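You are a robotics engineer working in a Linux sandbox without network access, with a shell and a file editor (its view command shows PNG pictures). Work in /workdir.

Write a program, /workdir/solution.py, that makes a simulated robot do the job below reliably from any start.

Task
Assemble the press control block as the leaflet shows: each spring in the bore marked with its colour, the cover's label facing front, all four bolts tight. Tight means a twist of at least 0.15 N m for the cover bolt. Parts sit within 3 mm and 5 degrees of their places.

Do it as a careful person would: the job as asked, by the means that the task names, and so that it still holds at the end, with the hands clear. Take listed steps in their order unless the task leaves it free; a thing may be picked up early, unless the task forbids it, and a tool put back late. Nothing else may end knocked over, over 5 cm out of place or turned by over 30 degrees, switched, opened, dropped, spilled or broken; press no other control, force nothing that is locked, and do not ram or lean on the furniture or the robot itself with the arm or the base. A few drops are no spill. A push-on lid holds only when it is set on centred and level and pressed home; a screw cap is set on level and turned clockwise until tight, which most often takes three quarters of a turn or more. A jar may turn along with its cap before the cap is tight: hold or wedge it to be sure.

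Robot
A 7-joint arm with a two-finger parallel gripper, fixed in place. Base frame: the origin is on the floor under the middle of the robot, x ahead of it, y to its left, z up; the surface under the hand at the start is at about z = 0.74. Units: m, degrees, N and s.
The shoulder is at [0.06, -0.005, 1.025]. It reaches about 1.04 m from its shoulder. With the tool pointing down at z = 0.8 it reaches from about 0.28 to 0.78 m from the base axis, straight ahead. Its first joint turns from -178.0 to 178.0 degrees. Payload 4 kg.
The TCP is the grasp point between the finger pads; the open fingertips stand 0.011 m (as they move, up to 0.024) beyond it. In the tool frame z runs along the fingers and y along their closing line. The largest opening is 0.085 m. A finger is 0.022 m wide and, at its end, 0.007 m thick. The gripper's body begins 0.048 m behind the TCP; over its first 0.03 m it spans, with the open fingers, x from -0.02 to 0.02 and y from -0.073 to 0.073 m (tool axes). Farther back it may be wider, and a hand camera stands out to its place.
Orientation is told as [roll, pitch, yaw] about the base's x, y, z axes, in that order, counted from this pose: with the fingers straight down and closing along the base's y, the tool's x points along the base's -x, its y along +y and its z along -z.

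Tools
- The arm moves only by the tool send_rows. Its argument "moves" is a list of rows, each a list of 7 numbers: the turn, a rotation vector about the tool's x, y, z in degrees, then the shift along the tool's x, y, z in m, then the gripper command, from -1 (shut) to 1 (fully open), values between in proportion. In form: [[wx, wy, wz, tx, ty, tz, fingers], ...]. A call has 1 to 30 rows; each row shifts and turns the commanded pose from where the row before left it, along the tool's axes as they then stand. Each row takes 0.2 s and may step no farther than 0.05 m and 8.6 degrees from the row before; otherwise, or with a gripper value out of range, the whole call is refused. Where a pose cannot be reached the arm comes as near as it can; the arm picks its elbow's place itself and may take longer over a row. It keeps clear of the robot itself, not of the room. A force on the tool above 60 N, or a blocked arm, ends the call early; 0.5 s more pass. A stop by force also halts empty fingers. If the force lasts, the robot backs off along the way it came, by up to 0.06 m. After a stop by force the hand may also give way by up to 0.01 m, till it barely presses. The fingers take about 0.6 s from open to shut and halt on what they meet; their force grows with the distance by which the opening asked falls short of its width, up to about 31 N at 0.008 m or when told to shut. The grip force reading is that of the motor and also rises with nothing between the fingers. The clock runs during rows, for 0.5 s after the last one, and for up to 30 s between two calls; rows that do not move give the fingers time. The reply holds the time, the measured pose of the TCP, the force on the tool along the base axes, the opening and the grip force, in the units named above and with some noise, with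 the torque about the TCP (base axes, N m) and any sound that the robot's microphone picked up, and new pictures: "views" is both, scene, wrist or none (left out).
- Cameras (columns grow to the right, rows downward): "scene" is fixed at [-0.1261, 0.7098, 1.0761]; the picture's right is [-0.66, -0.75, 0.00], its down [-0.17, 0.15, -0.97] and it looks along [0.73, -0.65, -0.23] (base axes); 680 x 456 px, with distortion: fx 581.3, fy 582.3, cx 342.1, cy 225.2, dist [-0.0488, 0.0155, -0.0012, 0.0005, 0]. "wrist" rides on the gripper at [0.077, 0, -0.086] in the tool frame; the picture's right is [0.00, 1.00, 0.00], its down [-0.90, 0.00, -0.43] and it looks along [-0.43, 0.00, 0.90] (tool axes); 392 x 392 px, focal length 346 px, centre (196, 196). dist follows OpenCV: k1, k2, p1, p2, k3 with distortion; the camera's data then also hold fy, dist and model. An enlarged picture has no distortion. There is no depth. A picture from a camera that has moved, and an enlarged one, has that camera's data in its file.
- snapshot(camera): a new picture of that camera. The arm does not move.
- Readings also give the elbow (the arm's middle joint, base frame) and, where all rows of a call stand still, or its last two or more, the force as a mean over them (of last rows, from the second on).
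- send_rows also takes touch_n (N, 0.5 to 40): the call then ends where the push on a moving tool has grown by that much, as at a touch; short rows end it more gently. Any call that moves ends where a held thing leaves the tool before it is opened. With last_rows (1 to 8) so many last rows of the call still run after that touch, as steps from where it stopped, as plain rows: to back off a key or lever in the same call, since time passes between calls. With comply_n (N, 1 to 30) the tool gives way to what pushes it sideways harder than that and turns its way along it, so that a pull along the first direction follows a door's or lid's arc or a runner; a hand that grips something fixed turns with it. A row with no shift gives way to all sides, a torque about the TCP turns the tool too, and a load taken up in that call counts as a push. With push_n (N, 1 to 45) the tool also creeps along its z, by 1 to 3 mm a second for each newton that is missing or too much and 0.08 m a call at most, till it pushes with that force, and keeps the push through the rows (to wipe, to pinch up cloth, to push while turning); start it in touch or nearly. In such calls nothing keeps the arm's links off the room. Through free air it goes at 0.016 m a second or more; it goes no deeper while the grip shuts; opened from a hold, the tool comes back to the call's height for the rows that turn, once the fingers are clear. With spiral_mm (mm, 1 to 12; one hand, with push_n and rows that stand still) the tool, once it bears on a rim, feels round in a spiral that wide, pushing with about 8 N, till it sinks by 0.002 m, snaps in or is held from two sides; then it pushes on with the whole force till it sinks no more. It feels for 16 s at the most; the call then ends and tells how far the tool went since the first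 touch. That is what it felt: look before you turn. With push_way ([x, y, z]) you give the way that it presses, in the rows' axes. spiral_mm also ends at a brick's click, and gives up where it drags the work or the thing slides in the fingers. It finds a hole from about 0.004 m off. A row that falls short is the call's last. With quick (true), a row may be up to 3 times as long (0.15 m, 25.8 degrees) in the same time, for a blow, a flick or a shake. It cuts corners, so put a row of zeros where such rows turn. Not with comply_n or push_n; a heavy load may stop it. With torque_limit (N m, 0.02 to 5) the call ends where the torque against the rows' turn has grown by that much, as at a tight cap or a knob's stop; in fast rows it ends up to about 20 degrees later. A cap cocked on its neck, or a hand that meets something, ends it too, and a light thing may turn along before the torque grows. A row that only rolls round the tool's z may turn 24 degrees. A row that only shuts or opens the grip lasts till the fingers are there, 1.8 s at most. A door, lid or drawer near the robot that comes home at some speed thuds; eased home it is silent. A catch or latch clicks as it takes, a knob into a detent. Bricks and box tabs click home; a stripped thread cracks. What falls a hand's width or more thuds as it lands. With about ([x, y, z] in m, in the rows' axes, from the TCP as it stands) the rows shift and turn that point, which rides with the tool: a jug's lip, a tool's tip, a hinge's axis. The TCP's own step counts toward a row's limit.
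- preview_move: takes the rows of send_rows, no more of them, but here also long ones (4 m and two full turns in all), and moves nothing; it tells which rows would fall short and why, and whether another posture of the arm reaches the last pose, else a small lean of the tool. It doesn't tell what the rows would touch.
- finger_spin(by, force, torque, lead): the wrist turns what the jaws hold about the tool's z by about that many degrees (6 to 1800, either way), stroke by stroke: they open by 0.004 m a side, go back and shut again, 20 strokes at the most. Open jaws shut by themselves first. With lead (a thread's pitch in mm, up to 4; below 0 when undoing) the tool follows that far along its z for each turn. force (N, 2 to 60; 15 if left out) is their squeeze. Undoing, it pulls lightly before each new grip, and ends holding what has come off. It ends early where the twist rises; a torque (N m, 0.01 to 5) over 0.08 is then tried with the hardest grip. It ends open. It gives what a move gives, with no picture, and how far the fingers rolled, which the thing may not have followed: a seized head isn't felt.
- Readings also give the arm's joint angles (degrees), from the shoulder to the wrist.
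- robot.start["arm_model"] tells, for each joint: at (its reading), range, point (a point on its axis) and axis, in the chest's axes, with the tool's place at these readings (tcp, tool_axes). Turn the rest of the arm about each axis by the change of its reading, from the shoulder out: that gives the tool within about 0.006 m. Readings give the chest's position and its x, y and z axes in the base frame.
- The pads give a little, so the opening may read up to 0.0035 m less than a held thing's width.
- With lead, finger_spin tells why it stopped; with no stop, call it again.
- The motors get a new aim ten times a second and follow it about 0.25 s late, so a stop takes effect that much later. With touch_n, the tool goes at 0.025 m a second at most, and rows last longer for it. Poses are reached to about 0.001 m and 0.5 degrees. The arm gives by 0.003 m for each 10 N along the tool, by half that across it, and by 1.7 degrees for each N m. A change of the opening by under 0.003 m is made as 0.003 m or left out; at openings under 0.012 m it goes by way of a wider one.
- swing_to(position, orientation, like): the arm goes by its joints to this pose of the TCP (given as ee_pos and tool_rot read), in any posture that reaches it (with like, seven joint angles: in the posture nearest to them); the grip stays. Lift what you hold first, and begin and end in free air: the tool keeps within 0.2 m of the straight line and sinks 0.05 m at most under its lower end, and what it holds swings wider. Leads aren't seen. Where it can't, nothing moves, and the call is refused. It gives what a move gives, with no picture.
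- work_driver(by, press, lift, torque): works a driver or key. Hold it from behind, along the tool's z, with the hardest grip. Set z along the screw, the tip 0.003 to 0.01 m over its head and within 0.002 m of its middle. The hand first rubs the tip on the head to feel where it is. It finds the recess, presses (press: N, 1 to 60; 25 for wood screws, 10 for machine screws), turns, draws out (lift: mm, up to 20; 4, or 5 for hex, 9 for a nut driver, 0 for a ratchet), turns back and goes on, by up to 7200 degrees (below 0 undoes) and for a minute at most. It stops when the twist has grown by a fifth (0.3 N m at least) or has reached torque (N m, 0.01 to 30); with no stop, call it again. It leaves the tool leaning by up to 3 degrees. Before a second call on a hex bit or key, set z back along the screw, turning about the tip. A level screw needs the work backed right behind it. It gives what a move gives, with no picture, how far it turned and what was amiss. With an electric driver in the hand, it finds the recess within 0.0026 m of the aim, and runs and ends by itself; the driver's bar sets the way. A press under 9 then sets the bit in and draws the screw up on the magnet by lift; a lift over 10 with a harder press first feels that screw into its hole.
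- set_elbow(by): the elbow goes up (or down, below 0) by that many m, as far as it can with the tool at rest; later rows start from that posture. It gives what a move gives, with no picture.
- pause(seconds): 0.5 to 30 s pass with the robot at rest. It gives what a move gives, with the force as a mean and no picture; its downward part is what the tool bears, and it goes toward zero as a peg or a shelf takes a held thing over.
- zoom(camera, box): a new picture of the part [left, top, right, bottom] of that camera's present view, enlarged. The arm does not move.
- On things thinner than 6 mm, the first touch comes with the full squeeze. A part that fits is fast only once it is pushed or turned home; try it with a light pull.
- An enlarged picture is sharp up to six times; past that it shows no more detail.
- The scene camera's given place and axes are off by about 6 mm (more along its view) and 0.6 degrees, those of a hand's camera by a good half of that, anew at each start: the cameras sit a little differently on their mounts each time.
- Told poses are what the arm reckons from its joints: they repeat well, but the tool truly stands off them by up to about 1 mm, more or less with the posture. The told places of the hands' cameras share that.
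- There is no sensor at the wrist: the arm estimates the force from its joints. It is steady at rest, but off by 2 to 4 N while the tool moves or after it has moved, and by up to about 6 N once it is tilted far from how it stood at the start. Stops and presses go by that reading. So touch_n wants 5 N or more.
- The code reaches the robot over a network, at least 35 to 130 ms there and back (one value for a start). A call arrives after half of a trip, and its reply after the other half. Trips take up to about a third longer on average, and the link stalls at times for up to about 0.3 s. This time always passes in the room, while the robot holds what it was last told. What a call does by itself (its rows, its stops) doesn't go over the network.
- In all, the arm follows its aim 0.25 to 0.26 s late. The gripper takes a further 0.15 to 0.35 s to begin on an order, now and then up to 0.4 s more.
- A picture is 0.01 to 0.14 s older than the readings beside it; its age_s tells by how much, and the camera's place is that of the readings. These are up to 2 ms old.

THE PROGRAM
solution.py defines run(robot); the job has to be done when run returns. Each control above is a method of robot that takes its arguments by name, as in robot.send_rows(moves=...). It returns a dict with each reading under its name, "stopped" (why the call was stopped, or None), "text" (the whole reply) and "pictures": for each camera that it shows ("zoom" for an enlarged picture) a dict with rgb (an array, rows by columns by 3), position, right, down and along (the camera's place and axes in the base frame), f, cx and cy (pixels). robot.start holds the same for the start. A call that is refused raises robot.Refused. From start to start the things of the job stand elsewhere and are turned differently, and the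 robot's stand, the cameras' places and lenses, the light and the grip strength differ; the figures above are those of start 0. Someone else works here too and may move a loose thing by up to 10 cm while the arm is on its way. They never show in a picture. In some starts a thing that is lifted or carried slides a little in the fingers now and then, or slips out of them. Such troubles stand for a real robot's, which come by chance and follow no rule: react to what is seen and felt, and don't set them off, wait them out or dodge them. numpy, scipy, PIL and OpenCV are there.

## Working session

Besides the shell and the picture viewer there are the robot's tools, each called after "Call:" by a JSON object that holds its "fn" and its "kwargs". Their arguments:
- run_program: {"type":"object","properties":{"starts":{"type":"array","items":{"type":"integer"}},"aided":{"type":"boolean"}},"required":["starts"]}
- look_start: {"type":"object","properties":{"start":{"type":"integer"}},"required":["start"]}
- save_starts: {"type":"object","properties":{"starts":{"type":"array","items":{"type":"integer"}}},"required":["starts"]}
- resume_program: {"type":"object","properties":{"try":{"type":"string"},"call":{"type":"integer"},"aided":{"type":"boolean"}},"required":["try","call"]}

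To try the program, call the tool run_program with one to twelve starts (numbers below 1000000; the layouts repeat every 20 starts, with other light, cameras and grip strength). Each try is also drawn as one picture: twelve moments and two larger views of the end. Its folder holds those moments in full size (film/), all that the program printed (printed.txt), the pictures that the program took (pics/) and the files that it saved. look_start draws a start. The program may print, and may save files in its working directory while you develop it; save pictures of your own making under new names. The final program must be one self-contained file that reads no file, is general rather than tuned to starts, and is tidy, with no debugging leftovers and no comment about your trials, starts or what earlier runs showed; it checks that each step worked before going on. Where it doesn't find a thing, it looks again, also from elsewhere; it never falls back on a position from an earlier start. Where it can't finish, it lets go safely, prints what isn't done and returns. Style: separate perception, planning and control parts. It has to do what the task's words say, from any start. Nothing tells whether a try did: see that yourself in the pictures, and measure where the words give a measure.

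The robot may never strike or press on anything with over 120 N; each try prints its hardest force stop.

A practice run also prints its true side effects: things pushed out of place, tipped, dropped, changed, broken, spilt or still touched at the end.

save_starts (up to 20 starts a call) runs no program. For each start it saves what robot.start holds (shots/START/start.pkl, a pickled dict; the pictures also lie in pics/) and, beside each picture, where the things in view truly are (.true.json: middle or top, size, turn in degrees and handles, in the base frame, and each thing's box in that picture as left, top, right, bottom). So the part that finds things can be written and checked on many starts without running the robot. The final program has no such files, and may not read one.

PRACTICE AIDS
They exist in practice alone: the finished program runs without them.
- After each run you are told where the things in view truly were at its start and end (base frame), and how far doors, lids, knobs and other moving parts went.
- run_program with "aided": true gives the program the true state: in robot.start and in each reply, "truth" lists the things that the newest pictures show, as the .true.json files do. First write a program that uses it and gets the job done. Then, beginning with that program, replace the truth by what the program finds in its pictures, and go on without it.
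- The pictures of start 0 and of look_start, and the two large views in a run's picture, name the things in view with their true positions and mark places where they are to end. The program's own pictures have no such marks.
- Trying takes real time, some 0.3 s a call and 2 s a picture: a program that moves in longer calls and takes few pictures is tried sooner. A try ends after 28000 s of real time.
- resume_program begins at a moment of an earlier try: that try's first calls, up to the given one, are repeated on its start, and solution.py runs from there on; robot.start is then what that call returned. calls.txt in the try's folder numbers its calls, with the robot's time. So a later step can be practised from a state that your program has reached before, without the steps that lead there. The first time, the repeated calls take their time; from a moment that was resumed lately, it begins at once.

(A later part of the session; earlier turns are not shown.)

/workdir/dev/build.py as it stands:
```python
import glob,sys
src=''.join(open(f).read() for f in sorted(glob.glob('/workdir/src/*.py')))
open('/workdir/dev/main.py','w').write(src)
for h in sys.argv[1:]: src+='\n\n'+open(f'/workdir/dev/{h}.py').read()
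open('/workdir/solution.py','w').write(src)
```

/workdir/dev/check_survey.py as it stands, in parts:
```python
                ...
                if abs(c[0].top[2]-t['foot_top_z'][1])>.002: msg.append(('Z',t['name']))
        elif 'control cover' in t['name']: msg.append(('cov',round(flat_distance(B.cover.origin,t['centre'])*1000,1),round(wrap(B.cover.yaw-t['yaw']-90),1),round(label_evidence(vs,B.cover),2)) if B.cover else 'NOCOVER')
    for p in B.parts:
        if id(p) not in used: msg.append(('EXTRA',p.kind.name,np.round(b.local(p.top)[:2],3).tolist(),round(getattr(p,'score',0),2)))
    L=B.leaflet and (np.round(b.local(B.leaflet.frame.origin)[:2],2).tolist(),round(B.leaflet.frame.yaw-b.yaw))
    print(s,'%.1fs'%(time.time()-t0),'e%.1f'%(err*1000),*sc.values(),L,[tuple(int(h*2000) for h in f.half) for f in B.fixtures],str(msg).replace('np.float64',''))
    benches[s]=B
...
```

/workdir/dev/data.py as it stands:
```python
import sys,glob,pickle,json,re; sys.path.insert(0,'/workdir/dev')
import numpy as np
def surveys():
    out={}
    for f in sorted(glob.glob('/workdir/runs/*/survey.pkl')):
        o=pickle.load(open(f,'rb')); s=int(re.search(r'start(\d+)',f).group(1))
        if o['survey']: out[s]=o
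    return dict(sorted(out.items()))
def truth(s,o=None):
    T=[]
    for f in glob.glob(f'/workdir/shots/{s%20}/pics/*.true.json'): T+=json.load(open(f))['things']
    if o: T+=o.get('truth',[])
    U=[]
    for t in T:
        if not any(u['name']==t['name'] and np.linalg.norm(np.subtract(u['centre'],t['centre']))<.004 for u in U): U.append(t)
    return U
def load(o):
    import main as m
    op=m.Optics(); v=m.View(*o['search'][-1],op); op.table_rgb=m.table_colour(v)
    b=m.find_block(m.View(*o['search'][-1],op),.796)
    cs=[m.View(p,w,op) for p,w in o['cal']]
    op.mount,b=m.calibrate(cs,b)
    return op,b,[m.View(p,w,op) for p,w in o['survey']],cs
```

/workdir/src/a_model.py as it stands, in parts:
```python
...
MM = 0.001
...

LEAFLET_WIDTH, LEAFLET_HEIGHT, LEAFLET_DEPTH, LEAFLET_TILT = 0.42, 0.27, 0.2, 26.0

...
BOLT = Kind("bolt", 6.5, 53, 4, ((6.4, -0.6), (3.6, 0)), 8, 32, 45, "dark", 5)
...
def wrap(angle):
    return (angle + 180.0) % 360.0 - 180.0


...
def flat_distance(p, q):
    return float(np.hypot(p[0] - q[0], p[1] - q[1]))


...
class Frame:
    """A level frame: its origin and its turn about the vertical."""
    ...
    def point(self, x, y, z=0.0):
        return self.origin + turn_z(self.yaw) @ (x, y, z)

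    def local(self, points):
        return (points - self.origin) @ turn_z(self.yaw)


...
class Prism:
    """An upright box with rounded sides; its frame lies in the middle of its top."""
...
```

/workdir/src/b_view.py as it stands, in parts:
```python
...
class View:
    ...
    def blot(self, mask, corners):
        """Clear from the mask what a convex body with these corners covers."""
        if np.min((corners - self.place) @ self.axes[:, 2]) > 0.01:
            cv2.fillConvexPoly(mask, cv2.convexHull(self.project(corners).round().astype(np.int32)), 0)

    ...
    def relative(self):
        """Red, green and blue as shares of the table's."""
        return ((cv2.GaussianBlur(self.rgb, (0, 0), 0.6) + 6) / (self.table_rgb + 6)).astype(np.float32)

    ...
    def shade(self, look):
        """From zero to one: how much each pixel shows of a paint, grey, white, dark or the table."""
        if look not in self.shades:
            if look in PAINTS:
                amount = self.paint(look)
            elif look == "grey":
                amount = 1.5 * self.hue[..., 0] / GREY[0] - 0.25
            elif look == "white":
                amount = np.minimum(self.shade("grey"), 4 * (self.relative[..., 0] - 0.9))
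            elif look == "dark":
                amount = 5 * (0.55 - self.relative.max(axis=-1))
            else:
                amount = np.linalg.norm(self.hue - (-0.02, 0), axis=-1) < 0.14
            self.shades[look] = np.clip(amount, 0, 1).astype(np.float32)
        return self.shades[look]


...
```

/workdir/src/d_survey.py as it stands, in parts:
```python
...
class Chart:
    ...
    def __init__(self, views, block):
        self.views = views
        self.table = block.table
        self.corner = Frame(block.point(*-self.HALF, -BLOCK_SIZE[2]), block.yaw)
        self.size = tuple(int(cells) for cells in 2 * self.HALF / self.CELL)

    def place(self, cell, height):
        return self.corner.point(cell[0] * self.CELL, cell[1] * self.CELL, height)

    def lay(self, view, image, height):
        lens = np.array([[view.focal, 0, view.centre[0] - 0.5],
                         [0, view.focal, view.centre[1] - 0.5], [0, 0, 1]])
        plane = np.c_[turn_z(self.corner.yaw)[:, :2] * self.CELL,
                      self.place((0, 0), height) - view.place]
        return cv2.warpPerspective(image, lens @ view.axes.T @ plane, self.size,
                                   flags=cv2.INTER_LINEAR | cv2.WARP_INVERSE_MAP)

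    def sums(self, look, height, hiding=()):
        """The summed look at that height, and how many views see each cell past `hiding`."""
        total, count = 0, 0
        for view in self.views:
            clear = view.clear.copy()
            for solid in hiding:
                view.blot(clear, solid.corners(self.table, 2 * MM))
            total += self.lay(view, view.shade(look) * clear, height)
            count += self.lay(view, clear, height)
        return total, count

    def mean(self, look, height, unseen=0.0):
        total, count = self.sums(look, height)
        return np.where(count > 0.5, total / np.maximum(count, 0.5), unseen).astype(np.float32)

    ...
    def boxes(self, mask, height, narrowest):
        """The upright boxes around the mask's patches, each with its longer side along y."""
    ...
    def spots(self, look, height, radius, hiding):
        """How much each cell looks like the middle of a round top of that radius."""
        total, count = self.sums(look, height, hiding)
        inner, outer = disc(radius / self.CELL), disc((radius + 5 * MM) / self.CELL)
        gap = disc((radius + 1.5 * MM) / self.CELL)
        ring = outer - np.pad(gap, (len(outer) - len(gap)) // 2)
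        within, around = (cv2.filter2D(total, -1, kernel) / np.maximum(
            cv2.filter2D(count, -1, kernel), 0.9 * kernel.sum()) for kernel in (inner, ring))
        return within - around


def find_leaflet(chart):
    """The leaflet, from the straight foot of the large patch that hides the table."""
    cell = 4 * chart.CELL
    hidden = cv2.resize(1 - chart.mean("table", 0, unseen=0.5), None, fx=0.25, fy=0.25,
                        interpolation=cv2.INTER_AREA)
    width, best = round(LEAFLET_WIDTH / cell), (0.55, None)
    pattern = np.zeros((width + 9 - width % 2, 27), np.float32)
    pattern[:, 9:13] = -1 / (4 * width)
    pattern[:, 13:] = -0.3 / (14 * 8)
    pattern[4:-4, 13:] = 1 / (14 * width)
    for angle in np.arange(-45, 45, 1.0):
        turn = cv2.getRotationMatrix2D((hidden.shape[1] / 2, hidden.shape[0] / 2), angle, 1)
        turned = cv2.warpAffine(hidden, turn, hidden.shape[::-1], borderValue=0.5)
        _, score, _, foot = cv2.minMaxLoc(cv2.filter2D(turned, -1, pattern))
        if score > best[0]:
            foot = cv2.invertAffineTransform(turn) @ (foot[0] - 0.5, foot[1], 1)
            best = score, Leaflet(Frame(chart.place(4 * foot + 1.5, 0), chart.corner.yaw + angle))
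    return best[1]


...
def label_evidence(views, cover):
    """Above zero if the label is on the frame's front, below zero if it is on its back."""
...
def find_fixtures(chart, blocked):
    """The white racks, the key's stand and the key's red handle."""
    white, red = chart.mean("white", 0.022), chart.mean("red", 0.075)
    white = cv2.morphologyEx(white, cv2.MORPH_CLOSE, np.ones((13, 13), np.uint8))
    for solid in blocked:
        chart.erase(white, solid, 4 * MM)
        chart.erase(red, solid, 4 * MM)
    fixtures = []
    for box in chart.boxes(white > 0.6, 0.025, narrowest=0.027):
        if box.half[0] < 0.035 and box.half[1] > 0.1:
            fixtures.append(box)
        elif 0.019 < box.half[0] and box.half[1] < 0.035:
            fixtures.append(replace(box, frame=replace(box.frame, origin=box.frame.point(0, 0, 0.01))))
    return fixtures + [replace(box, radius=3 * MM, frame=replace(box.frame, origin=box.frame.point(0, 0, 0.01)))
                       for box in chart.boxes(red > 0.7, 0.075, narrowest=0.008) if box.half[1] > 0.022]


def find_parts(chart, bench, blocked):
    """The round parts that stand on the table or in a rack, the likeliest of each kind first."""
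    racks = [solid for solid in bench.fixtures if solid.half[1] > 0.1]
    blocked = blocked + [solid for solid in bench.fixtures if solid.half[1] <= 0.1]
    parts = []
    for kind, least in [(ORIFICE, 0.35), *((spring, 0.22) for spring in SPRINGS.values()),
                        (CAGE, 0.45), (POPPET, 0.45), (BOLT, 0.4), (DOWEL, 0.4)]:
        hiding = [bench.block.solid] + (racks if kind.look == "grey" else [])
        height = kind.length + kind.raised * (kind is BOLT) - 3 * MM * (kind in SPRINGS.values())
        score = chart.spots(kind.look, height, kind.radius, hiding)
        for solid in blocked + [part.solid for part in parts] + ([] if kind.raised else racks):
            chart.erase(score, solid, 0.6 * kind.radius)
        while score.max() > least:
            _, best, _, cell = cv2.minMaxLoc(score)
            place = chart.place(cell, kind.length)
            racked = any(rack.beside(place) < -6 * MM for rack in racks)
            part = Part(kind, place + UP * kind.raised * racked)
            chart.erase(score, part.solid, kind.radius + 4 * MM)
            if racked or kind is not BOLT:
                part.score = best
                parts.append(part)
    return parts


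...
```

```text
2 2.6s e1.9 0.85 0.88 0.67 0.78 0.71 0.44 ([0.22, 0.03], -16) [(43, 282), (45, 49), (36, 298), (16, 63)] [('cov', 1.0, (0.2), (0.34)), ('MISS', 'cover bolt', [0.625, -0.36, 0.771]), ('MISS', 'cover bolt', [0.625, -0.402, 0.771]), ('EXTRA', 'cage', [-0.316, 0.533], 0.72), ('EXTRA', 'cage', [-0.319, -0.501], 0.53), ('EXTRA', 'cage', [-0.366, -0.151], 0.49), ('EXTRA', 'cage', [-0.363, -0.362], 0.48), ('EXTRA', 'cage', [-0.375, -0.241], 0.48), ('EXTRA', 'cage', [-0.318, -0.324], 0.48), ('EXTRA', 'cage', [-0.315, 0.428], 0.46), ('EXTRA', 'cage', [-0.318, -0.259], 0.46), ('EXTRA', 'poppet', [-0.312, -0.535], 0.52), ('EXTRA', 'poppet', [0.029, -0.628], 0.51), ('EXTRA', 'poppet', [-0.237, -0.628], 0.51), ('EXTRA', 'poppet', [-0.045, -0.628], 0.51), ('EXTRA', 'poppet', [0.217, -0.628], 0.51), ('EXTRA', 'poppet', [0.033, 0.626], 0.5), ('EXTRA', 'poppet', [0.23, 0.628], 0.48), ('EXTRA', 'poppet', [-0.034, 0.626], 0.47), ('EXTRA', 'bolt', [0.046, -0.436], 0.43), ('EXTRA', 'dowel', [0.244, 0.638], 0.69), ('EXTRA', 'dowel', [-0.021, 0.638], 0.67), ('EXTRA', 'dowel', [-0.21, 0.638], 0.62), ('EXTRA', 'dowel', [-0.392, -0.36], 0.59), ('EXTRA', 'dowel', [-0.318, 0.56], 0.58), ('EXTRA', 'dowel', [0.017, 0.638], 0.58), ('EXTRA', 'dowel', [-0.321, -0.55], 0.58), ('EXTRA', 'dowel', [-0.392, -0.164], 0.57), ('EXTRA', 'dowel', [-0.136, 0.638], 0.55), ('EXTRA', 'dowel', [-0.343, 0.534], 0.55), ('EXTRA', 'dowel', [-0.321, -0.3], 0.55), ('EXTRA', 'dowel', [-0.112, 0.638], 0.55), ('EXTRA', 'dowel', [-0.151, 0.638], 0.55), ('EXTRA', 'dowel', [-0.187, 0.638], 0.55), ('EXTRA', 'dowel', [-0.166, 0.638], 0.54), ('EXTRA', 'dowel', [-0.097, 0.638], 0.54), ('EXTRA', 'dowel', [-0.076, 0.638], 0.54), ('EXTRA', 'dowel', [-0.058, 0.638], 0.53), ('EXTRA', 'dowel', [-0.352, -0.509], 0.53), ('EXTRA',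 'dowel', [0.182, 0.638], 0.52), ('EXTRA', 'dowel', [0.197, 0.638], 0.52), ('EXTRA', 'dowel', [0.155, 0.638], 0.51), ('EXTRA', 'dowel', [0.138, 0.638], 0.5), ('EXTRA', 'dowel', [0.212, 0.638], 0.5), ('EXTRA', 'dowel', [0.123, 0.638], 0.49), ('EXTRA', 'dowel', [0.052, 0.638], 0.48), ('EXTRA', 'dowel', [0.099, 0.638], 0.48), ('EXTRA', 'dowel', [0.083, 0.638], 0.47), ('EXTRA', 'dowel', [-0.24, 0.638], 0.47), ('EXTRA', 'dowel', [0.068, 0.638], 0.46), ('EXTRA', 'dowel', [-0.25, -0.637], 0.45), ('EXTRA', 'dowel', [0.23, -0.637], 0.44), ('EXTRA', 'dowel', [-0.321, -0.4], 0.41), ('EXTRA', 'dowel', [-0.03, -0.637], 0.4)]
3 2.7s e3.3 0.79 0.84 0.62 0.6 0.69 ([0.22, -0.09], -5) [(48, 57), (40, 282), (43, 46), (34, 296), (15, 63)] [('cov', 2.0, (0.2), (0.48)), ('MISS', 'cover bolt', [0.625, -0.26, 0.771]), ('MISS', 'cover bolt', [0.625, -0.302, 0.771]), ('MISS', 'cover bolt', [0.625, -0.344, 0.771]), ('EXTRA', 'cage', [-0.318, -0.526], 0.63), ('EXTRA', 'cage', [-0.37, 0.241], 0.48), ('EXTRA', 'cage', [-0.374, -0.397], 0.48), ('EXTRA', 'cage', [-0.373, -0.293], 0.48), ('EXTRA', 'cage', [-0.364, 0.364], 0.48), ('EXTRA', 'cage', [-0.362, 0.149], 0.48), ('EXTRA', 'cage', [-0.319, 0.324], 0.47), ('EXTRA', 'cage', [-0.314, -0.334], 0.47), ('EXTRA', 'cage', [-0.316, -0.421], 0.47), ('EXTRA', 'cage', [-0.316, 0.26], 0.46), ('EXTRA', 'poppet', [0.041, -0.626], 0.52), ('EXTRA', 'poppet', [-0.312, 0.541], 0.52), ('EXTRA', 'poppet', [0.234, -0.626], 0.52), ('EXTRA', 'poppet', [-0.031, -0.628], 0.52), ('EXTRA', 'poppet', [0.329, -0.317], 0.51), ('EXTRA', 'poppet', [-0.224, -0.628], 0.5), ('EXTRA', 'poppet', [-0.04, 0.626], 0.5), ('EXTRA', 'poppet', [0.025, 0.626], 0.49), ('EXTRA', 'poppet', [0.222, 0.626], 0.47), ('EXTRA', 'bolt', [0.045, -0.436], 0.42), ('EXTRA', 'dowel', [0.236, 0.638], 0.62),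 ('EXTRA', 'dowel', [-0.214, 0.638], 0.61), ('EXTRA', 'dowel', [0.01, 0.638], 0.59), ('EXTRA', 'dowel', [-0.322, 0.301], 0.59), ('EXTRA', 'dowel', [-0.254, 0.638], 0.59), ('EXTRA', 'dowel', [-0.319, 0.557], 0.58), ('EXTRA', 'dowel', [-0.39, 0.162], 0.58), ('EXTRA', 'dowel', [-0.317, -0.559], 0.57), ('EXTRA', 'dowel', [0.36, -0.317], 0.55), ('EXTRA', 'dowel', [-0.35, -0.524], 0.51), ('EXTRA', 'dowel', [-0.23, 0.638], 0.49), ('EXTRA', 'dowel', [-0.238, -0.64], 0.49), ('EXTRA', 'dowel', [0.349, 0.124], 0.48), ('EXTRA', 'dowel', [0.19, 0.638], 0.48), ('EXTRA', 'dowel', [0.248, -0.635], 0.48), ('EXTRA', 'dowel', [0.041, 0.638], 0.47), ('EXTRA', 'dowel', [-0.394, 0.36], 0.47), ('EXTRA', 'dowel', [0.205, 0.638], 0.46), ('EXTRA', 'dowel', [0.174, 0.638], 0.46), ('EXTRA', 'dowel', [0.143, 0.638], 0.46), ('EXTRA', 'dowel', [-0.026, 0.638], 0.46), ('EXTRA', 'dowel', [0.056, 0.638], 0.45), ('EXTRA', 'dowel', [0.128, 0.638], 0.45), ('EXTRA', 'dowel', [0.159, 0.638], 0.45), ('EXTRA', 'dowel', [0.103, 0.638], 0.45), ('EXTRA', 'dowel', [0.087, 0.638], 0.44), ('EXTRA', 'dowel', [-0.016, -0.637], 0.43), ('EXTRA', 'dowel', [0.071, 0.638], 0.43), ('EXTRA', 'dowel', [-0.32, 0.402], 0.41), ('EXTRA', 'dowel', [-0.138, 0.638], 0.41), ('EXTRA', 'dowel', [-0.199, 0.638], 0.4), ('EXTRA', 'dowel', [-0.319, 0.128], 0.4)]
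4 2.6s e2.0 0.81 0.84 0.64 0.67 0.52 0.43 ([0.23, 0.07], -7) [(46, 60), (37, 279), (69, 69), (43, 45), (31, 296), (16, 64)] [('cov', 1.7, (0.1), (0.35)), ('MISS', 'cover bolt', [0.675, -0.21, 0.771]), ('MISS', 'cover bolt', [0.675, -0.252, 0.771]), ('MISS', 'cover bolt', [0.675, -0.294, 0.771]), ('EXTRA', 'cage', [-0.313, -0.55], 0.66), ('EXTRA', 'cage', [-0.376, 0.233], 0.51), ('EXTRA', 'cage', [-0.375, -0.33], 0.51), ('EXTRA', 'cage', [-0.372, 0.36], 0.51), ('EXTRA', 'cage', [-0.318, 0.314], 0.47), ('EXTRA', 'cage', [-0.318, 0.254], 0.46), ('EXTRA', 'cage', [-0.319, -0.444], 0.46), ('EXTRA', 'poppet', [-0.312, 0.545], 0.52), ('EXTRA', 'poppet', [-0.211, -0.628], 0.51), ('EXTRA', 'poppet', [0.052, -0.628], 0.51), ('EXTRA', 'poppet', [-0.03, -0.628], 0.51), ('EXTRA', 'poppet', [0.239, -0.628], 0.5), ('EXTRA', 'poppet', [-0.312, 0.401], 0.47), ('EXTRA', 'poppet', [0.013, 0.624], 0.46), ('EXTRA', 'dowel', [-0.256, 0.638], 0.71), ('EXTRA', 'dowel', [-0.034, 0.638], 0.67), ('EXTRA', 'dowel', [0.252, -0.64], 0.57), ('EXTRA', 'dowel', [-0.319, 0.561], 0.57), ('EXTRA', 'dowel', [-0.2, 0.638], 0.57), ('EXTRA', 'dowel', [-0.321, 0.288], 0.56), ('EXTRA', 'dowel', [-0.068, 0.638], 0.55), ('EXTRA', 'dowel', [-0.104, 0.638], 0.55), ('EXTRA', 'dowel', [-0.087, 0.638], 0.55), ('EXTRA', 'dowel', [-0.049, 0.638], 0.54), ('EXTRA', 'dowel', [-0.144, 0.638], 0.54), ('EXTRA', 'dowel', [-0.124, 0.638], 0.54), ('EXTRA', 'dowel', [-0.158, 0.638], 0.53), ('EXTRA', 'dowel', [-0.336, -0.554], 0.53), ('EXTRA', 'dowel', [-0.176, 0.638], 0.52), ('EXTRA', 'dowel', [0.245, 0.638], 0.52), ('EXTRA', 'dowel', [-0.016, -0.64], 0.51), ('EXTRA', 'dowel', [-0.226, -0.64], 0.49), ('EXTRA', 'dowel', [0.032, -0.64], 0.49), ('EXTRA', 'dowel', [0.0, 0.638], 0.46), ('EXTRA', 'dowel', [0.354, -0.164], 0.45), ('EXTRA',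 'dowel', [0.074, -0.64], 0.42), ('EXTRA', 'dowel', [0.23, 0.638], 0.41), ('EXTRA', 'dowel', [0.123, -0.64], 0.41), ('EXTRA', 'dowel', [-0.319, -0.57], 0.41), ('EXTRA', 'dowel', [0.089, -0.64], 0.41), ('EXTRA', 'dowel', [0.109, -0.64], 0.4)]
5 2.7s e2.6 0.79 0.9 0.65 0.77 0.72 ([0.18, 0.02], 13) [(43, 51), (39, 282), (46, 52), (35, 298), (16, 63)] [('cov', 1.3, (179.8), 0.0), ('MISS', 'cover bolt', [0.625, -0.21, 0.771]), ('MISS', 'cover bolt', [0.625, -0.252, 0.771]), ('MISS', 'cover bolt', [0.625, -0.294, 0.771]), ('EXTRA', 'cage', [-0.318, -0.537], 0.73), ('EXTRA', 'cage', [-0.367, 0.355], 0.48), ('EXTRA', 'cage', [-0.379, -0.41], 0.48), ('EXTRA', 'cage', [-0.37, -0.32], 0.48), ('EXTRA', 'cage', [-0.378, 0.23], 0.48), ('EXTRA', 'cage', [-0.319, 0.166], 0.47), ('EXTRA', 'cage', [-0.372, 0.13], 0.47), ('EXTRA', 'cage', [-0.318, 0.254], 0.46), ('EXTRA', 'cage', [-0.315, -0.433], 0.46), ('EXTRA', 'cage', [-0.321, 0.319], 0.46), ('EXTRA', 'poppet', [0.048, -0.628], 0.52), ('EXTRA', 'poppet', [-0.312, 0.535], 0.52), ('EXTRA', 'poppet', [-0.214, -0.628], 0.51), ('EXTRA', 'poppet', [-0.036, -0.626], 0.5), ('EXTRA', 'poppet', [-0.051, 0.626], 0.5), ('EXTRA', 'poppet', [0.02, 0.626], 0.49), ('EXTRA', 'poppet', [0.214, 0.624], 0.49), ('EXTRA', 'poppet', [0.238, -0.626], 0.46), ('EXTRA', 'bolt', [0.045, -0.436], 0.46), ('EXTRA', 'dowel', [-0.258, 0.638], 0.7), ('EXTRA', 'dowel', [-0.213, 0.638], 0.6), ('EXTRA', 'dowel', [0.006, 0.638], 0.59), ('EXTRA', 'dowel', [-0.321, 0.55], 0.57), ('EXTRA', 'dowel', [-0.322, 0.295], 0.57), ('EXTRA', 'dowel', [-0.319, -0.559], 0.56), ('EXTRA', 'dowel', [0.227, 0.638], 0.55), ('EXTRA', 'dowel', [-0.342, -0.537], 0.54), ('EXTRA', 'dowel', [-0.036, 0.638], 0.53), ('EXTRA', 'dowel', [-0.241, 0.638], 0.51), ('EXTRA', 'dowel', [-0.145, 0.638], 0.5),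 ('EXTRA', 'dowel', [-0.175, 0.638], 0.5), ('EXTRA', 'dowel', [-0.198, 0.638], 0.49), ('EXTRA', 'dowel', [-0.16, 0.638], 0.49), ('EXTRA', 'dowel', [-0.13, 0.638], 0.49), ('EXTRA', 'dowel', [-0.112, 0.638], 0.48), ('EXTRA', 'dowel', [-0.097, 0.638], 0.47), ('EXTRA', 'dowel', [-0.082, 0.638], 0.46), ('EXTRA', 'dowel', [0.033, 0.638], 0.46), ('EXTRA', 'dowel', [-0.32, 0.398], 0.45), ('EXTRA', 'dowel', [0.179, 0.638], 0.44), ('EXTRA', 'dowel', [-0.067, 0.638], 0.44), ('EXTRA', 'dowel', [0.146, 0.638], 0.43), ('EXTRA', 'dowel', [-0.022, -0.636], 0.43), ('EXTRA', 'dowel', [0.048, 0.638], 0.43), ('EXTRA', 'dowel', [0.131, 0.638], 0.43), ('EXTRA', 'dowel', [0.116, 0.638], 0.42), ('EXTRA', 'dowel', [0.089, 0.638], 0.42), ('EXTRA', 'dowel', [0.251, -0.637], 0.41), ('EXTRA', 'dowel', [0.161, 0.638], 0.41)]
< truncated lines 7-15 >
...RA', 'cage', [-0.315, 0.527], 0.47), ('EXTRA', 'cage', [-0.318, 0.102], 0.46), ('EXTRA', 'cage', [-0.316, 0.23], 0.46), ('EXTRA', 'cage', [-0.318, -0.456], 0.45), ('EXTRA', 'poppet', [-0.31, -0.554], 0.65), ('EXTRA', 'poppet', [-0.358, 0.016], 0.55), ('EXTRA', 'poppet', [0.057, -0.628], 0.52), ('EXTRA', 'poppet', [-0.003, 0.623], 0.52), ('EXTRA', 'poppet', [-0.312, 0.299], 0.52), ('EXTRA', 'poppet', [-0.207, -0.628], 0.51), ('EXTRA', 'poppet', [-0.016, -0.628], 0.51), ('EXTRA', 'poppet', [-0.352, 0.479], 0.51), ('EXTRA', 'poppet', [-0.25, 0.628], 0.51), ('EXTRA', 'poppet', [0.245, -0.63], 0.49), ('EXTRA', 'poppet', [0.346, -0.304], 0.48), ('EXTRA', 'poppet', [-0.054, 0.626], 0.47), ('EXTRA', 'poppet', [-0.361, 0.334], 0.47), ('EXTRA', 'bolt', [0.044, -0.436], 0.46), ('EXTRA', 'dowel', [-0.324, -0.56], 0.72), ('EXTRA', 'dowel', [-0.265, 0.638], 0.67), ('EXTRA', 'dowel', [-0.037, 0.638], 0.62), ('EXTRA', 'dowel', [-0.375, 0.475], 0.61), ('EXTRA', 'dowel',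 [-0.21, 0.638], 0.61), ('EXTRA', 'dowel', [-0.318, 0.395], 0.58), ('EXTRA', 'dowel', [-0.321, 0.13], 0.58), ('EXTRA', 'dowel', [0.258, -0.64], 0.58), ('EXTRA', 'dowel', [-0.376, 0.026], 0.58), ('EXTRA', 'dowel', [0.374, -0.3], 0.57), ('EXTRA', 'dowel', [-0.316, 0.562], 0.57), ('EXTRA', 'dowel', [-0.379, 0.327], 0.56), ('EXTRA', 'dowel', [-0.319, 0.284], 0.55), ('EXTRA', 'dowel', [-0.393, 0.202], 0.54), ('EXTRA', 'dowel', [-0.136, 0.638], 0.54), ('EXTRA', 'dowel', [-0.116, 0.638], 0.54), ('EXTRA', 'dowel', [-0.157, 0.638], 0.54), ('EXTRA', 'dowel', [-0.18, 0.638], 0.53), ('EXTRA', 'dowel', [-0.194, 0.638], 0.53), ('EXTRA', 'dowel', [-0.091, 0.638], 0.53), ('EXTRA', 'dowel', [-0.07, 0.638], 0.52), ('EXTRA', 'dowel', [0.248, 0.635], 0.47), ('EXTRA', 'dowel', [-0.002, -0.637], 0.45), ('EXTRA', 'dowel', [-0.232, 0.638], 0.45), ('EXTRA', 'dowel', [0.038, -0.64], 0.44), ('EXTRA', 'dowel', [-0.393, -0.372], 0.44), ('EXTRA', 'dowel', [-0.016, 0.632], 0.41), ('EXTRA', 'dowel', [0.233, 0.638], 0.41)]
15 3.7s e3.1 0.78 0.87 0.61 0.74 0.59 ([0.22, 0.14], -16) [(49, 67), (43, 282), (43, 43), (34, 298), (15, 63)] [('cov', 1.3, (179.3), 0.0), ('MISS', 'cover bolt', [0.625, -0.16, 0.771]), ('MISS', 'cover bolt', [0.625, -0.202, 0.771]), ('MISS', 'cover bolt', [0.625, -0.244, 0.771]), ('EXTRA', 'cage', [-0.312, -0.553], 0.62), ('EXTRA', 'cage', [-0.378, -0.424], 0.51), ('EXTRA', 'cage', [-0.361, -0.337], 0.51), ('EXTRA', 'cage', [-0.37, 0.206], 0.49), ('EXTRA', 'cage', [-0.376, 0.1], 0.49), ('EXTRA', 'cage', [-0.319, 0.236], 0.47), ('EXTRA', 'cage', [-0.241, 0.638], 0.46), ('EXTRA', 'cage', [-0.319, 0.155], 0.46), ('EXTRA', 'cage', [-0.313, -0.442], 0.46), ('EXTRA', 'cage', [-0.318, 0.112], 0.45), ('EXTRA', 'poppet', [-0.364, 0.021], 0.54), ('EXTRA', 'poppet', [0.036, -0.628], 0.52), ('EXTRA',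 'poppet', [-0.367, 0.338], 0.52), ('EXTRA', 'poppet', [0.254, -0.628], 0.51), ('EXTRA', 'poppet', [-0.313, 0.533], 0.51), ('EXTRA', 'poppet', [-0.316, 0.302], 0.5), ('EXTRA', 'poppet', [-0.216, -0.628], 0.5), ('EXTRA', 'poppet', [-0.013, -0.628], 0.49), ('EXTRA', 'poppet', [-0.04, 0.626], 0.48), ('EXTRA', 'bolt', [0.047, -0.436], 0.49), ('EXTRA', 'dowel', [-0.262, 0.638], 0.65), ('EXTRA', 'dowel', [-0.025, 0.638], 0.59), ('EXTRA', 'dowel', [-0.338, -0.56], 0.59), ('EXTRA', 'dowel', [-0.202, 0.638], 0.58), ('EXTRA', 'dowel', [-0.316, -0.577], 0.57), ('EXTRA', 'dowel', [-0.386, 0.332], 0.57), ('EXTRA', 'dowel', [-0.382, 0.032], 0.56), ('EXTRA', 'dowel', [-0.322, 0.549], 0.56), ('EXTRA', 'dowel', [-0.23, -0.64], 0.55), ('EXTRA', 'dowel', [-0.147, 0.638], 0.55), ('EXTRA', 'dowel', [-0.324, 0.288], 0.55), ('EXTRA', 'dowel', [-0.128, 0.638], 0.54), ('EXTRA', 'dowel', [-0.163, 0.638], 0.54), ('EXTRA', 'dowel', [-0.112, 0.638], 0.54), ('EXTRA', 'dowel', [-0.092, 0.638], 0.54), ('EXTRA', 'dowel', [-0.181, 0.638], 0.54), ('EXTRA', 'dowel', [-0.386, -0.351], 0.53), ('EXTRA', 'dowel', [-0.078, 0.638], 0.52), ('EXTRA', 'dowel', [-0.062, 0.638], 0.51), ('EXTRA', 'dowel', [0.0, -0.64], 0.5), ('EXTRA', 'dowel', [-0.217, 0.638], 0.47), ('EXTRA', 'dowel', [0.268, -0.637], 0.47), ('EXTRA', 'dowel', [-0.32, 0.387], 0.45), ('EXTRA', 'dowel', [-0.184, -0.64], 0.45), ('EXTRA', 'dowel', [-0.148, -0.64], 0.45), ('EXTRA', 'dowel', [-0.027, -0.64], 0.44), ('EXTRA', 'dowel', [-0.199, -0.64], 0.44), ('EXTRA', 'dowel', [-0.121, -0.64], 0.44), ('EXTRA', 'dowel', [-0.073, -0.64], 0.44), ('EXTRA', 'dowel', [-0.049, -0.64], 0.44), ('EXTRA', 'dowel', [-0.169, -0.64], 0.44), ('EXTRA', 'dowel', [-0.099, -0.64], 0.44), ('EXTRA', 'dowel', [-0.32, -0.051], 0.41)]
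16 3.7s e2.2 0.72 0.89 0.65 0.8 0.62 ([0.2, -0.15], 17) [(39, 282), (46, 46), (35, 300), (16, 63)] [('cov', 2.7, (0.2), (0.18)), ('MISS', 'cover bolt', [0.675, -0.16, 0.771]), ('MISS', 'cover bolt', [0.675, -0.202, 0.771]), ('MISS', 'cover bolt', [0.675, -0.244, 0.771]), ('EXTRA', 'cage', [-0.318, 0.507], 0.66), ('EXTRA', 'cage', [-0.38, 0.13], 0.48), ('EXTRA', 'cage', [-0.356, -0.341], 0.48), ('EXTRA', 'cage', [-0.379, 0.363], 0.48), ('EXTRA', 'cage', [-0.373, -0.437], 0.48), ('EXTRA', 'cage', [-0.316, 0.258], 0.47), ('EXTRA', 'cage', [-0.38, 0.236], 0.47), ('EXTRA', 'cage', [-0.304, -0.56], 0.47), ('EXTRA', 'cage', [-0.318, 0.398], 0.47), ('EXTRA', 'cage', [-0.314, -0.451], 0.46), ('EXTRA', 'cage', [-0.319, 0.316], 0.46), ('EXTRA', 'cage', [-0.319, 0.166], 0.45), ('EXTRA', 'poppet', [0.049, -0.628], 0.52), ('EXTRA', 'poppet', [-0.212, -0.628], 0.51), ('EXTRA', 'poppet', [0.248, -0.628], 0.5), ('EXTRA', 'poppet', [-0.016, -0.628], 0.49), ('EXTRA', 'poppet', [0.232, 0.623], 0.48), ('EXTRA', 'poppet', [-0.055, 0.626], 0.47), ('EXTRA', 'bolt', [0.047, -0.436], 0.46), ('EXTRA', 'dowel', [-0.04, 0.638], 0.64), ('EXTRA', 'dowel', [-0.352, 0.497], 0.61), ('EXTRA', 'dowel', [-0.2, 0.638], 0.59), ('EXTRA', 'dowel', [-0.322, 0.292], 0.59), ('EXTRA', 'dowel', [-0.002, -0.64], 0.59), ('EXTRA', 'dowel', [-0.384, -0.356], 0.58), ('EXTRA', 'dowel', [-0.32, 0.539], 0.57), ('EXTRA', 'dowel', [-0.318, -0.58], 0.56), ('EXTRA', 'dowel', [-0.145, 0.638], 0.55), ('EXTRA', 'dowel', [-0.179, 0.638], 0.55), ('EXTRA', 'dowel', [-0.123, 0.638], 0.55), ('EXTRA', 'dowel', [-0.16, 0.638], 0.55), ('EXTRA', 'dowel', [-0.085, 0.638], 0.54), ('EXTRA', 'dowel', [-0.1, 0.638], 0.54), ('EXTRA', 'dowel', [-0.068, 0.638], 0.53), ('EXTRA', 'dowel', [-0.215, 0.638], 0.47), ('EXTRA', 'dowel', [0.261, -0.637], 0.47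), ('EXTRA', 'dowel', [0.229, 0.638], 0.45), ('EXTRA', 'dowel', [-0.247, 0.638], 0.45), ('EXTRA', 'dowel', [-0.319, -0.053], 0.42), ('EXTRA', 'dowel', [-0.229, -0.64], 0.41)]
17 3.8s e1.4 0.81 0.84 0.62 0.8 0.75 0.46 ([0.2, 0.07], -13) [(37, 280), (43, 45), (33, 298), (16, 63)] [('cov', 0.8, (-0.5), (0.52)), ('MISS', 'cover bolt', [0.625, -0.26, 0.771]), ('MISS', 'cover bolt', [0.625, -0.302, 0.771]), ('EXTRA', 'cage', [-0.315, 0.512], 0.68), ('EXTRA', 'cage', [-0.319, -0.518], 0.53), ('EXTRA', 'cage', [-0.37, 0.167], 0.48), ('EXTRA', 'cage', [-0.372, -0.283], 0.48), ('EXTRA', 'cage', [-0.371, -0.388], 0.48), ('EXTRA', 'cage', [-0.318, -0.331], 0.48), ('EXTRA', 'cage', [-0.374, 0.371], 0.48), ('EXTRA', 'cage', [-0.38, 0.256], 0.47), ('EXTRA', 'cage', [-0.313, 0.404], 0.47), ('EXTRA', 'cage', [-0.318, -0.413], 0.47), ('EXTRA', 'cage', [-0.316, 0.322], 0.47), ('EXTRA', 'cage', [-0.314, 0.273], 0.46), ('EXTRA', 'poppet', [-0.313, -0.547], 0.52), ('EXTRA', 'poppet', [0.029, -0.628], 0.52), ('EXTRA', 'poppet', [-0.038, -0.628], 0.51), ('EXTRA', 'poppet', [0.041, 0.626], 0.51), ('EXTRA', 'poppet', [0.23, -0.628], 0.5), ('EXTRA', 'poppet', [-0.23, -0.628], 0.5), ('EXTRA', 'poppet', [-0.049, 0.626], 0.5), ('EXTRA', 'poppet', [0.212, 0.626], 0.49), ('EXTRA', 'bolt', [0.044, -0.436], 0.59), ('EXTRA', 'dowel', [-0.24, 0.638], 0.68), ('EXTRA', 'dowel', [-0.348, 0.503], 0.61), ('EXTRA', 'dowel', [-0.21, 0.638], 0.59), ('EXTRA', 'dowel', [0.226, 0.638], 0.58), ('EXTRA', 'dowel', [-0.316, 0.542], 0.57), ('EXTRA', 'dowel', [-0.319, 0.298], 0.57), ('EXTRA', 'dowel', [-0.32, -0.562], 0.56), ('EXTRA', 'dowel', [-0.034, 0.638], 0.55), ('EXTRA', 'dowel', [0.243, -0.64], 0.54), ('EXTRA', 'dowel', [-0.224, 0.638], 0.53), ('EXTRA', 'dowel', [-0.354, -0.53], 0.5), ('EXTRA', 'dowel', [0.026, 0.638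], 0.49), ('EXTRA', 'dowel', [-0.12, 0.638], 0.48), ('EXTRA', 'dowel', [-0.14, 0.638], 0.48), ('EXTRA', 'dowel', [-0.105, 0.638], 0.48), ('EXTRA', 'dowel', [-0.168, 0.638], 0.47), ('EXTRA', 'dowel', [-0.194, 0.638], 0.47), ('EXTRA', 'dowel', [0.012, -0.64], 0.46), ('EXTRA', 'dowel', [-0.087, 0.638], 0.46), ('EXTRA', 'dowel', [-0.072, 0.638], 0.46), ('EXTRA', 'dowel', [0.194, 0.638], 0.42), ('EXTRA', 'dowel', [-0.023, -0.637], 0.42), ('EXTRA', 'dowel', [0.356, 0.258], 0.42), ('EXTRA', 'dowel', [-0.32, -0.122], 0.41), ('EXTRA', 'dowel', [-0.244, -0.637], 0.41), ('EXTRA', 'dowel', [0.179, 0.638], 0.4), ('EXTRA', 'dowel', [0.156, 0.638], 0.4)]
18 4.6s e2.3 0.77 0.86 0.63 0.76 0.58 0.44 ([0.23, -0.12], 19) [(39, 282), (45, 48), (35, 298), (42, 52), (16, 64)] [('cov', 0.6, (0.0), (0.24)), ('MISS', 'cover bolt', [0.625, -0.31, 0.771]), ('MISS', 'cover bolt', [0.625, -0.352, 0.771]), ('EXTRA', 'cage', [-0.316, 0.518], 0.67), ('EXTRA', 'cage', [-0.38, 0.27], 0.48), ('EXTRA', 'cage', [-0.374, -0.26], 0.48), ('EXTRA', 'cage', [-0.376, 0.382], 0.48), ('EXTRA', 'cage', [-0.37, -0.376], 0.48), ('EXTRA', 'cage', [-0.318, -0.326], 0.47), ('EXTRA', 'cage', [-0.315, 0.412], 0.46), ('EXTRA', 'cage', [-0.316, 0.326], 0.46), ('EXTRA', 'cage', [-0.318, -0.274], 0.46), ('EXTRA', 'cage', [-0.36, -0.178], 0.46), ('EXTRA', 'cage', [-0.314, 0.284], 0.45), ('EXTRA', 'poppet', [-0.364, 0.196], 0.54), ('EXTRA', 'poppet', [-0.313, -0.547], 0.52), ('EXTRA', 'poppet', [-0.24, -0.628], 0.5), ('EXTRA', 'poppet', [-0.039, -0.628], 0.5), ('EXTRA', 'poppet', [0.226, -0.63], 0.49), ('EXTRA', 'poppet', [0.026, -0.628], 0.48), ('EXTRA', 'poppet', [0.037, 0.626], 0.48), ('EXTRA', 'poppet', [-0.04, 0.628], 0.45), ('EXTRA', 'bolt', [0.044, -0.437], 0.49), ('EXTRA', 'dowel', [0.24, 0.638], 0.69), ('EXTRA', 'dowel',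 [-0.025, 0.638], 0.68), ('EXTRA', 'dowel', [0.239, -0.64], 0.67), ('EXTRA', 'dowel', [0.011, -0.64], 0.63), ('EXTRA', 'dowel', [0.021, 0.638], 0.62), ('EXTRA', 'dowel', [-0.349, 0.512], 0.6), ('EXTRA', 'dowel', [-0.253, -0.64], 0.6), ('EXTRA', 'dowel', [-0.384, -0.196], 0.59), ('EXTRA', 'dowel', [-0.316, 0.551], 0.59), ('EXTRA', 'dowel', [-0.025, -0.64], 0.59), ('EXTRA', 'dowel', [-0.321, -0.564], 0.58), ('EXTRA', 'dowel', [-0.322, -0.302], 0.58), ('EXTRA', 'dowel', [-0.384, 0.208], 0.57), ('EXTRA', 'dowel', [-0.197, 0.638], 0.56), ('EXTRA', 'dowel', [-0.08, 0.638], 0.55), ('EXTRA', 'dowel', [-0.054, 0.638], 0.55), ('EXTRA', 'dowel', [-0.178, 0.638], 0.55), ('EXTRA', 'dowel', [0.186, 0.638], 0.54), ('EXTRA', 'dowel', [-0.131, 0.638], 0.54), ('EXTRA', 'dowel', [-0.147, 0.638], 0.54), ('EXTRA', 'dowel', [-0.109, 0.638], 0.53), ('EXTRA', 'dowel', [0.059, -0.64], 0.53), ('EXTRA', 'dowel', [0.185, -0.64], 0.53), ('EXTRA', 'dowel', [0.135, -0.64], 0.53), ('EXTRA', 'dowel', [0.206, 0.638], 0.53), ('EXTRA', 'dowel', [0.116, -0.64], 0.53), ('EXTRA', 'dowel', [-0.162, 0.638], 0.53), ('EXTRA', 'dowel', [0.084, -0.64], 0.53), ('EXTRA', 'dowel', [0.209, -0.64], 0.53), ('EXTRA', 'dowel', [0.17, -0.64], 0.52), ('EXTRA', 'dowel', [0.15, -0.64], 0.52), ('EXTRA', 'dowel', [0.1, -0.64], 0.52), ('EXTRA', 'dowel', [0.04, -0.64], 0.52), ('EXTRA', 'dowel', [0.172, 0.638], 0.52), ('EXTRA', 'dowel', [0.221, 0.638], 0.52), ('EXTRA', 'dowel', [0.144, 0.638], 0.51), ('EXTRA', 'dowel', [0.056, 0.638], 0.51), ('EXTRA', 'dowel', [0.128, 0.638], 0.5), ('EXTRA', 'dowel', [0.083, 0.638], 0.49), ('EXTRA', 'dowel', [0.113, 0.638], 0.49), ('EXTRA', 'dowel', [0.098, 0.638], 0.48), ('EXTRA', 'dowel', [-0.074, -0.64], 0.47), ('EXTRA', 'dowel', [-0.058, -0.64], 0.46), ('EXTRA', 'dowel', [-0.156, -0.64], 0.46),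 ('EXTRA', 'dowel', [-0.09, -0.64], 0.46), ('EXTRA', 'dowel', [-0.129, -0.64], 0.46), ('EXTRA', 'dowel', [-0.192, -0.64], 0.45), ('EXTRA', 'dowel', [-0.113, -0.64], 0.45), ('EXTRA', 'dowel', [-0.224, -0.64], 0.45), ('EXTRA', 'dowel', [-0.17, -0.64], 0.45), ('EXTRA', 'dowel', [-0.319, 0.118], 0.45), ('EXTRA', 'dowel', [-0.207, -0.64], 0.45)]
19 3.6s e1.7 0.76 0.87 0.66 0.75 0.59 ([0.23, 0.02], 6) [(40, 43), (39, 282), (45, 49), (34, 298), (51, 52), (16, 64)] [('MISS', 'dowel pin', [0.728, 0.139, 0.755]), ('cov', 0.7, (-0.5), 0.0), ('MISS', 'cover bolt', [0.697, 0.258, 0.771]), ('MISS', 'cover bolt', [0.726, 0.228, 0.771]), ('MISS', 'cover bolt', [0.756, 0.199, 0.771]), ('EXTRA', 'cage', [-0.253, 0.638], 0.57), ('EXTRA', 'cage', [-0.053, 0.638], 0.5), ('EXTRA', 'cage', [-0.32, 0.33], 0.48), ('EXTRA', 'cage', [-0.257, -0.64], 0.46), ('EXTRA', 'cage', [-0.049, -0.64], 0.46), ('EXTRA', 'cage', [-0.382, 0.172], 0.45), ('EXTRA', 'poppet', [-0.314, 0.566], 0.52), ('EXTRA', 'poppet', [-0.311, -0.586], 0.52), ('EXTRA', 'poppet', [-0.351, 0.522], 0.51), ('EXTRA', 'poppet', [0.233, 0.628], 0.5), ('EXTRA', 'poppet', [-0.312, -0.464], 0.49), ('EXTRA', 'poppet', [-0.004, -0.628], 0.48), ('EXTRA', 'poppet', [-0.004, 0.626], 0.48), ('EXTRA', 'poppet', [0.229, -0.63], 0.47), ('EXTRA', 'poppet', [-0.314, 0.445], 0.47), ('EXTRA', 'bolt', [0.046, -0.436], 0.5), ('EXTRA', 'dowel', [-0.018, 0.638], 0.69), ('EXTRA', 'dowel', [0.251, 0.638], 0.68), ('EXTRA', 'dowel', [-0.37, 0.527], 0.67), ('EXTRA', 'dowel', [0.242, -0.64], 0.66), ('EXTRA', 'dowel', [0.217, 0.638], 0.62), ('EXTRA', 'dowel', [-0.322, 0.455], 0.59), ('EXTRA', 'dowel', [-0.319, -0.602], 0.58), ('EXTRA', 'dowel', [-0.322, 0.582], 0.57), ('EXTRA', 'dowel', [-0.318, -0.477], 0.57), ('EXTRA', 'dowel', [0.148, 0.638], 0.57), ('EXTRA', 'dowel',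 [-0.177, -0.64], 0.56), ('EXTRA', 'dowel', [-0.022, -0.64], 0.56), ('EXTRA', 'dowel', [-0.221, -0.64], 0.56), ('EXTRA', 'dowel', [0.032, 0.638], 0.56), ('EXTRA', 'dowel', [-0.134, -0.64], 0.56), ('EXTRA', 'dowel', [-0.155, -0.64], 0.55), ('EXTRA', 'dowel', [0.196, 0.638], 0.55), ('EXTRA', 'dowel', [-0.197, -0.64], 0.55), ('EXTRA', 'dowel', [0.126, 0.638], 0.55), ('EXTRA', 'dowel', [0.106, 0.638], 0.55), ('EXTRA', 'dowel', [0.084, 0.638], 0.55), ('EXTRA', 'dowel', [-0.092, -0.64], 0.55), ('EXTRA', 'dowel', [0.064, 0.638], 0.54), ('EXTRA', 'dowel', [0.003, 0.638], 0.54), ('EXTRA', 'dowel', [0.169, 0.638], 0.54), ('EXTRA', 'dowel', [-0.114, -0.64], 0.54), ('EXTRA', 'dowel', [-0.097, 0.638], 0.52), ('EXTRA', 'dowel', [-0.283, -0.639], 0.52), ('EXTRA', 'dowel', [-0.203, 0.638], 0.51), ('EXTRA', 'dowel', [0.011, -0.64], 0.5), ('EXTRA', 'dowel', [0.064, -0.64], 0.5), ('EXTRA', 'dowel', [0.143, -0.64], 0.49), ('EXTRA', 'dowel', [0.095, -0.64], 0.49), ('EXTRA', 'dowel', [0.032, -0.64], 0.49), ('EXTRA', 'dowel', [0.118, -0.64], 0.49), ('EXTRA', 'dowel', [0.182, -0.64], 0.48), ('EXTRA', 'dowel', [-0.148, 0.638], 0.47), ('EXTRA', 'dowel', [-0.169, 0.638], 0.47), ('EXTRA', 'dowel', [0.212, -0.64], 0.46), ('EXTRA', 'dowel', [-0.126, 0.638], 0.46), ('EXTRA', 'dowel', [0.162, -0.639], 0.41)]
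```

```bash
cd /workdir; python3 - <<'E'
p='src/d_survey.py'; s=open(p).read()
s=s.replace('''        self.size = tuple(int(cells) for cells in 2 * self.HALF / self.CELL)
''','''        self.size = tuple(int(cells) for cells in 2 * self.HALF / self.CELL)
        self.clear = [view.clear for view in views]
        self.bare = self.mean("table", 0, unseen=0.5)
        self.clear = [view.clear * self.over_table(view) for view in views]

    def over_table(self, view):
        """One where the view looks at the table's top or at what stands on it."""
        bare = cv2.erode((self.bare > 0.9).astype(np.uint8), np.ones((7, 7), np.uint8))
        rim = max(cv2.findContours(bare, cv2.RETR_EXTERNAL, cv2.CHAIN_APPROX_SIMPLE)[0],
                  key=cv2.contourArea)
        beyond = np.ones_like(view.clear)
        view.blot(beyond, np.array([self.place(cell, 0) for cell in cv2.convexHull(rim)[:, 0]]))
        return 1 - beyond
''')
s=s.replace('''        for view in self.views:
            clear = view.clear.copy()''','''        for view, clear in zip(self.views, self.clear):
            clear = clear.copy()''')
s=s.replace('''1 - chart.mean("table", 0, unseen=0.5), None, fx=0.25, fy=0.25,
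                        interpolation''','''1 - chart.bare, None, fx=0.25, fy=0.25, interpolation''')
a=s.index('    fixtures = []\n'); b=s.index('def find_parts')
s=s[:a]+'''    fixtures = [box for box in chart.boxes(white > 0.6, RACK_HEIGHT, narrowest=0.027)
                if box.half[0] < 0.035 and box.half[1] > 0.1]
    for handle in chart.boxes(red > 0.7, KEY_HEIGHT, narrowest=0.008):
        if handle.half[1] > 0.022:
            stand = Frame(handle.frame.point(0, 0, KEY_STAND[1] - KEY_HEIGHT), handle.frame.yaw)
            fixtures += [replace(handle, radius=2 * MM), Prism(stand, (KEY_STAND[0] / 2,) * 2)]
    return fixtures


'''+s[b:]
s=s.replace('chart.mean("white", 0.022), chart.mean("red", 0.075)','chart.mean("white", RACK_HEIGHT - 3 * MM), chart.mean("red", KEY_HEIGHT - 9 * MM)')
s=s.replace('''        return within - around
''','''        table = cv2.filter2D(count, -1, ring) > 0.6 * ring.sum()
        return (within - around) * table
''')
open(p,'w').write(s)
p='src/a_model.py'; s=open(p).read()
s=s.replace("LEAFLET_WIDTH, LEAFLET_HEIGHT","RACK_HEIGHT, KEY_HEIGHT, KEY_STAND = 25 * MM, 84 * MM, (48 * MM, 35 * MM)\nLEAFLET_WIDTH, LEAFLET_HEIGHT")
open(p,'w').write(s)
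p='src/b_view.py'; s=open(p).read()
s=s.replace("5 * (0.55 - self.relative.max(axis=-1))","2.5 * (0.85 - self.relative.max(axis=-1))")
open(p,'w').write(s)
p='dev/check_survey.py'; s=open(p).read()
s=s.replace("str(msg).replace('np.float64','')","len(B.parts),str(msg).replace('np.float64','').replace(\"'\",'')[:230]").replace("[tuple(int(h*2000) for h in f.half) for f in B.fixtures]","len(B.fixtures)")
s=s.replace("        if id(p) not in used: msg","        if id(p) not in used and not (p.kind is BOLT and abs(b.local(p.top)[0]-.045)<.003): msg")
s=s.replace("msg.append(('cov',round(flat_distance(B.cover.origin,t['centre'])*1000,1),round(wrap(B.cover.yaw-t['yaw']-90),1),round(label_evidence(vs,B.cover),2)) if B.cover else 'NOCOVER')","msg+=[] if B.cover and flat_distance(B.cover.origin,t['centre'])<.004 and abs(wrap(2*(B.cover.yaw-t['yaw']-90)))<3 else ['NOCOVER']")
open(p,'w').write(s)
E
python3 dev/build.py; cd dev; python3 check_survey.py
```

```text
0 3.8s e2.1 0.79 0.91 0.68 0.79 0.74 0.52 ([0.18, 0.13], 2) 4 17 [(EXTRA, dowel, [0.325, -0.088], 0.55)]
1 3.3s e2.7 0.7 0.87 0.65 0.82 0.74 0.53 ([0.16, -0.04], -12) 4 16 []
2 3.6s e1.9 0.85 0.88 0.67 0.78 0.71 0.54 ([0.22, 0.03], -16) 4 16 []
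3 3.3s e4.0 0.79 0.84 0.62 0.6 0.69 0.47 ([0.22, -0.09], -5) 4 19 [(EXTRA, poppet, [0.329, -0.317], 0.51), (EXTRA, dowel, [0.36, -0.317], 0.55), (EXTRA, dowel, [0.349, 0.124], 0.48)]
4 3.7s e2.0 0.81 0.84 0.64 0.67 0.51 0.43 ([0.23, 0.07], -7) 4 17 [(EXTRA, dowel, [0.354, -0.164], 0.45)]
5 3.6s e3.0 0.79 0.9 0.65 0.77 0.72 0.52 ([0.18, 0.02], 13) 4 16 []
6 3.8s e3.0 0.76 0.88 0.61 0.69 0.64 0.5 ([0.19, 0.11], 10) 4 19 [(MISS, hollow poppet, [0.558, 0.258, 0.767]), (EXTRA, blue spring, [0.34, -0.082], 0.62), (EXTRA, cage, [-0.015, 0.208], 0.5), (EXTRA, poppet, [0.311, 0.353], 0.45), (EXTRA, dowel, [0.326, 0.353], 0.43)]
7 3.5s e1.2 0.79 0.88 0.64 0.73 0.6 0.53 ([0.19, 0.12], 7) 4 16 []
8 3.1s e3.2 0.76 0.84 0.63 0.7 0.5 0.43 ([0.09, -0.11], -3) 4 17 [(EXTRA, bolt, [0.048, -0.434], 0.62), (EXTRA, dowel, [0.164, 0.315], 0.43)]
9 2.9s e1.5 0.84 0.81 0.63 0.77 0.72 0.54 ([0.22, -0.0], -16) 4 16 []
10 3.1s e2.1 0.78 0.82 0.63 0.66 0.53 0.55 ([0.19, 0.08], 4) 4 17 [(EXTRA, poppet, [0.352, -0.122], 0.5)]
11 2.9s e1.2 0.77 0.88 0.65 0.84 0.7 0.56 ([0.2, 0.09], -3) 4 17 [(EXTRA, dowel, [0.346, 0.308], 0.4)]
12 3.1s e1.6 0.83 0.85 0.65 0.69 0.73 0.53 ([0.2, 0.09], -9) 4 18 [(EXTRA, red spring, [-0.058, -0.439], 0.22), (EXTRA, dowel, [0.347, 0.294], 0.41)]
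13 2.9s e2.1 0.74 0.8 0.64 0.66 0.71 0.57 ([0.19, 0.03], -11) 4 16 []
14 2.9s e2.6 0.81 0.85 0.66 0.76 0.52 0.49 ([0.21, -0.09], 0) 4 18 [(EXTRA, poppet, [0.352, -0.307], 0.49), (EXTRA, dowel, [0.371, -0.3], 0.56)]
15 3.0s e3.1 0.78 0.87 0.61 0.74 0.59 0.47 ([0.22, 0.14], -16) 4 17 [(EXTRA, poppet, [0.266, 0.317], 0.48), (EXTRA, bolt, [0.048, -0.436], 0.64)]
16 2.8s e2.2 0.72 0.89 0.65 0.8 0.62 0.51 ([0.2, -0.15], 17) 4 16 []
17 2.9s e1.9 0.81 0.84 0.62 0.8 0.75 0.54 ([0.2, 0.07], -13) 4 17 [(EXTRA, dowel, [0.356, 0.258], 0.42)]
18 3.1s e2.3 0.77 0.86 0.63 0.76 0.58 0.47 ([0.23, -0.12], 19) 4 16 []
19 3.0s e1.8 0.76 0.87 0.66 0.46 0.59 0.56 ([0.23, 0.02], 6) 4 15 [(MISS, cover bolt, [0.726, 0.228, 0.771])]
```

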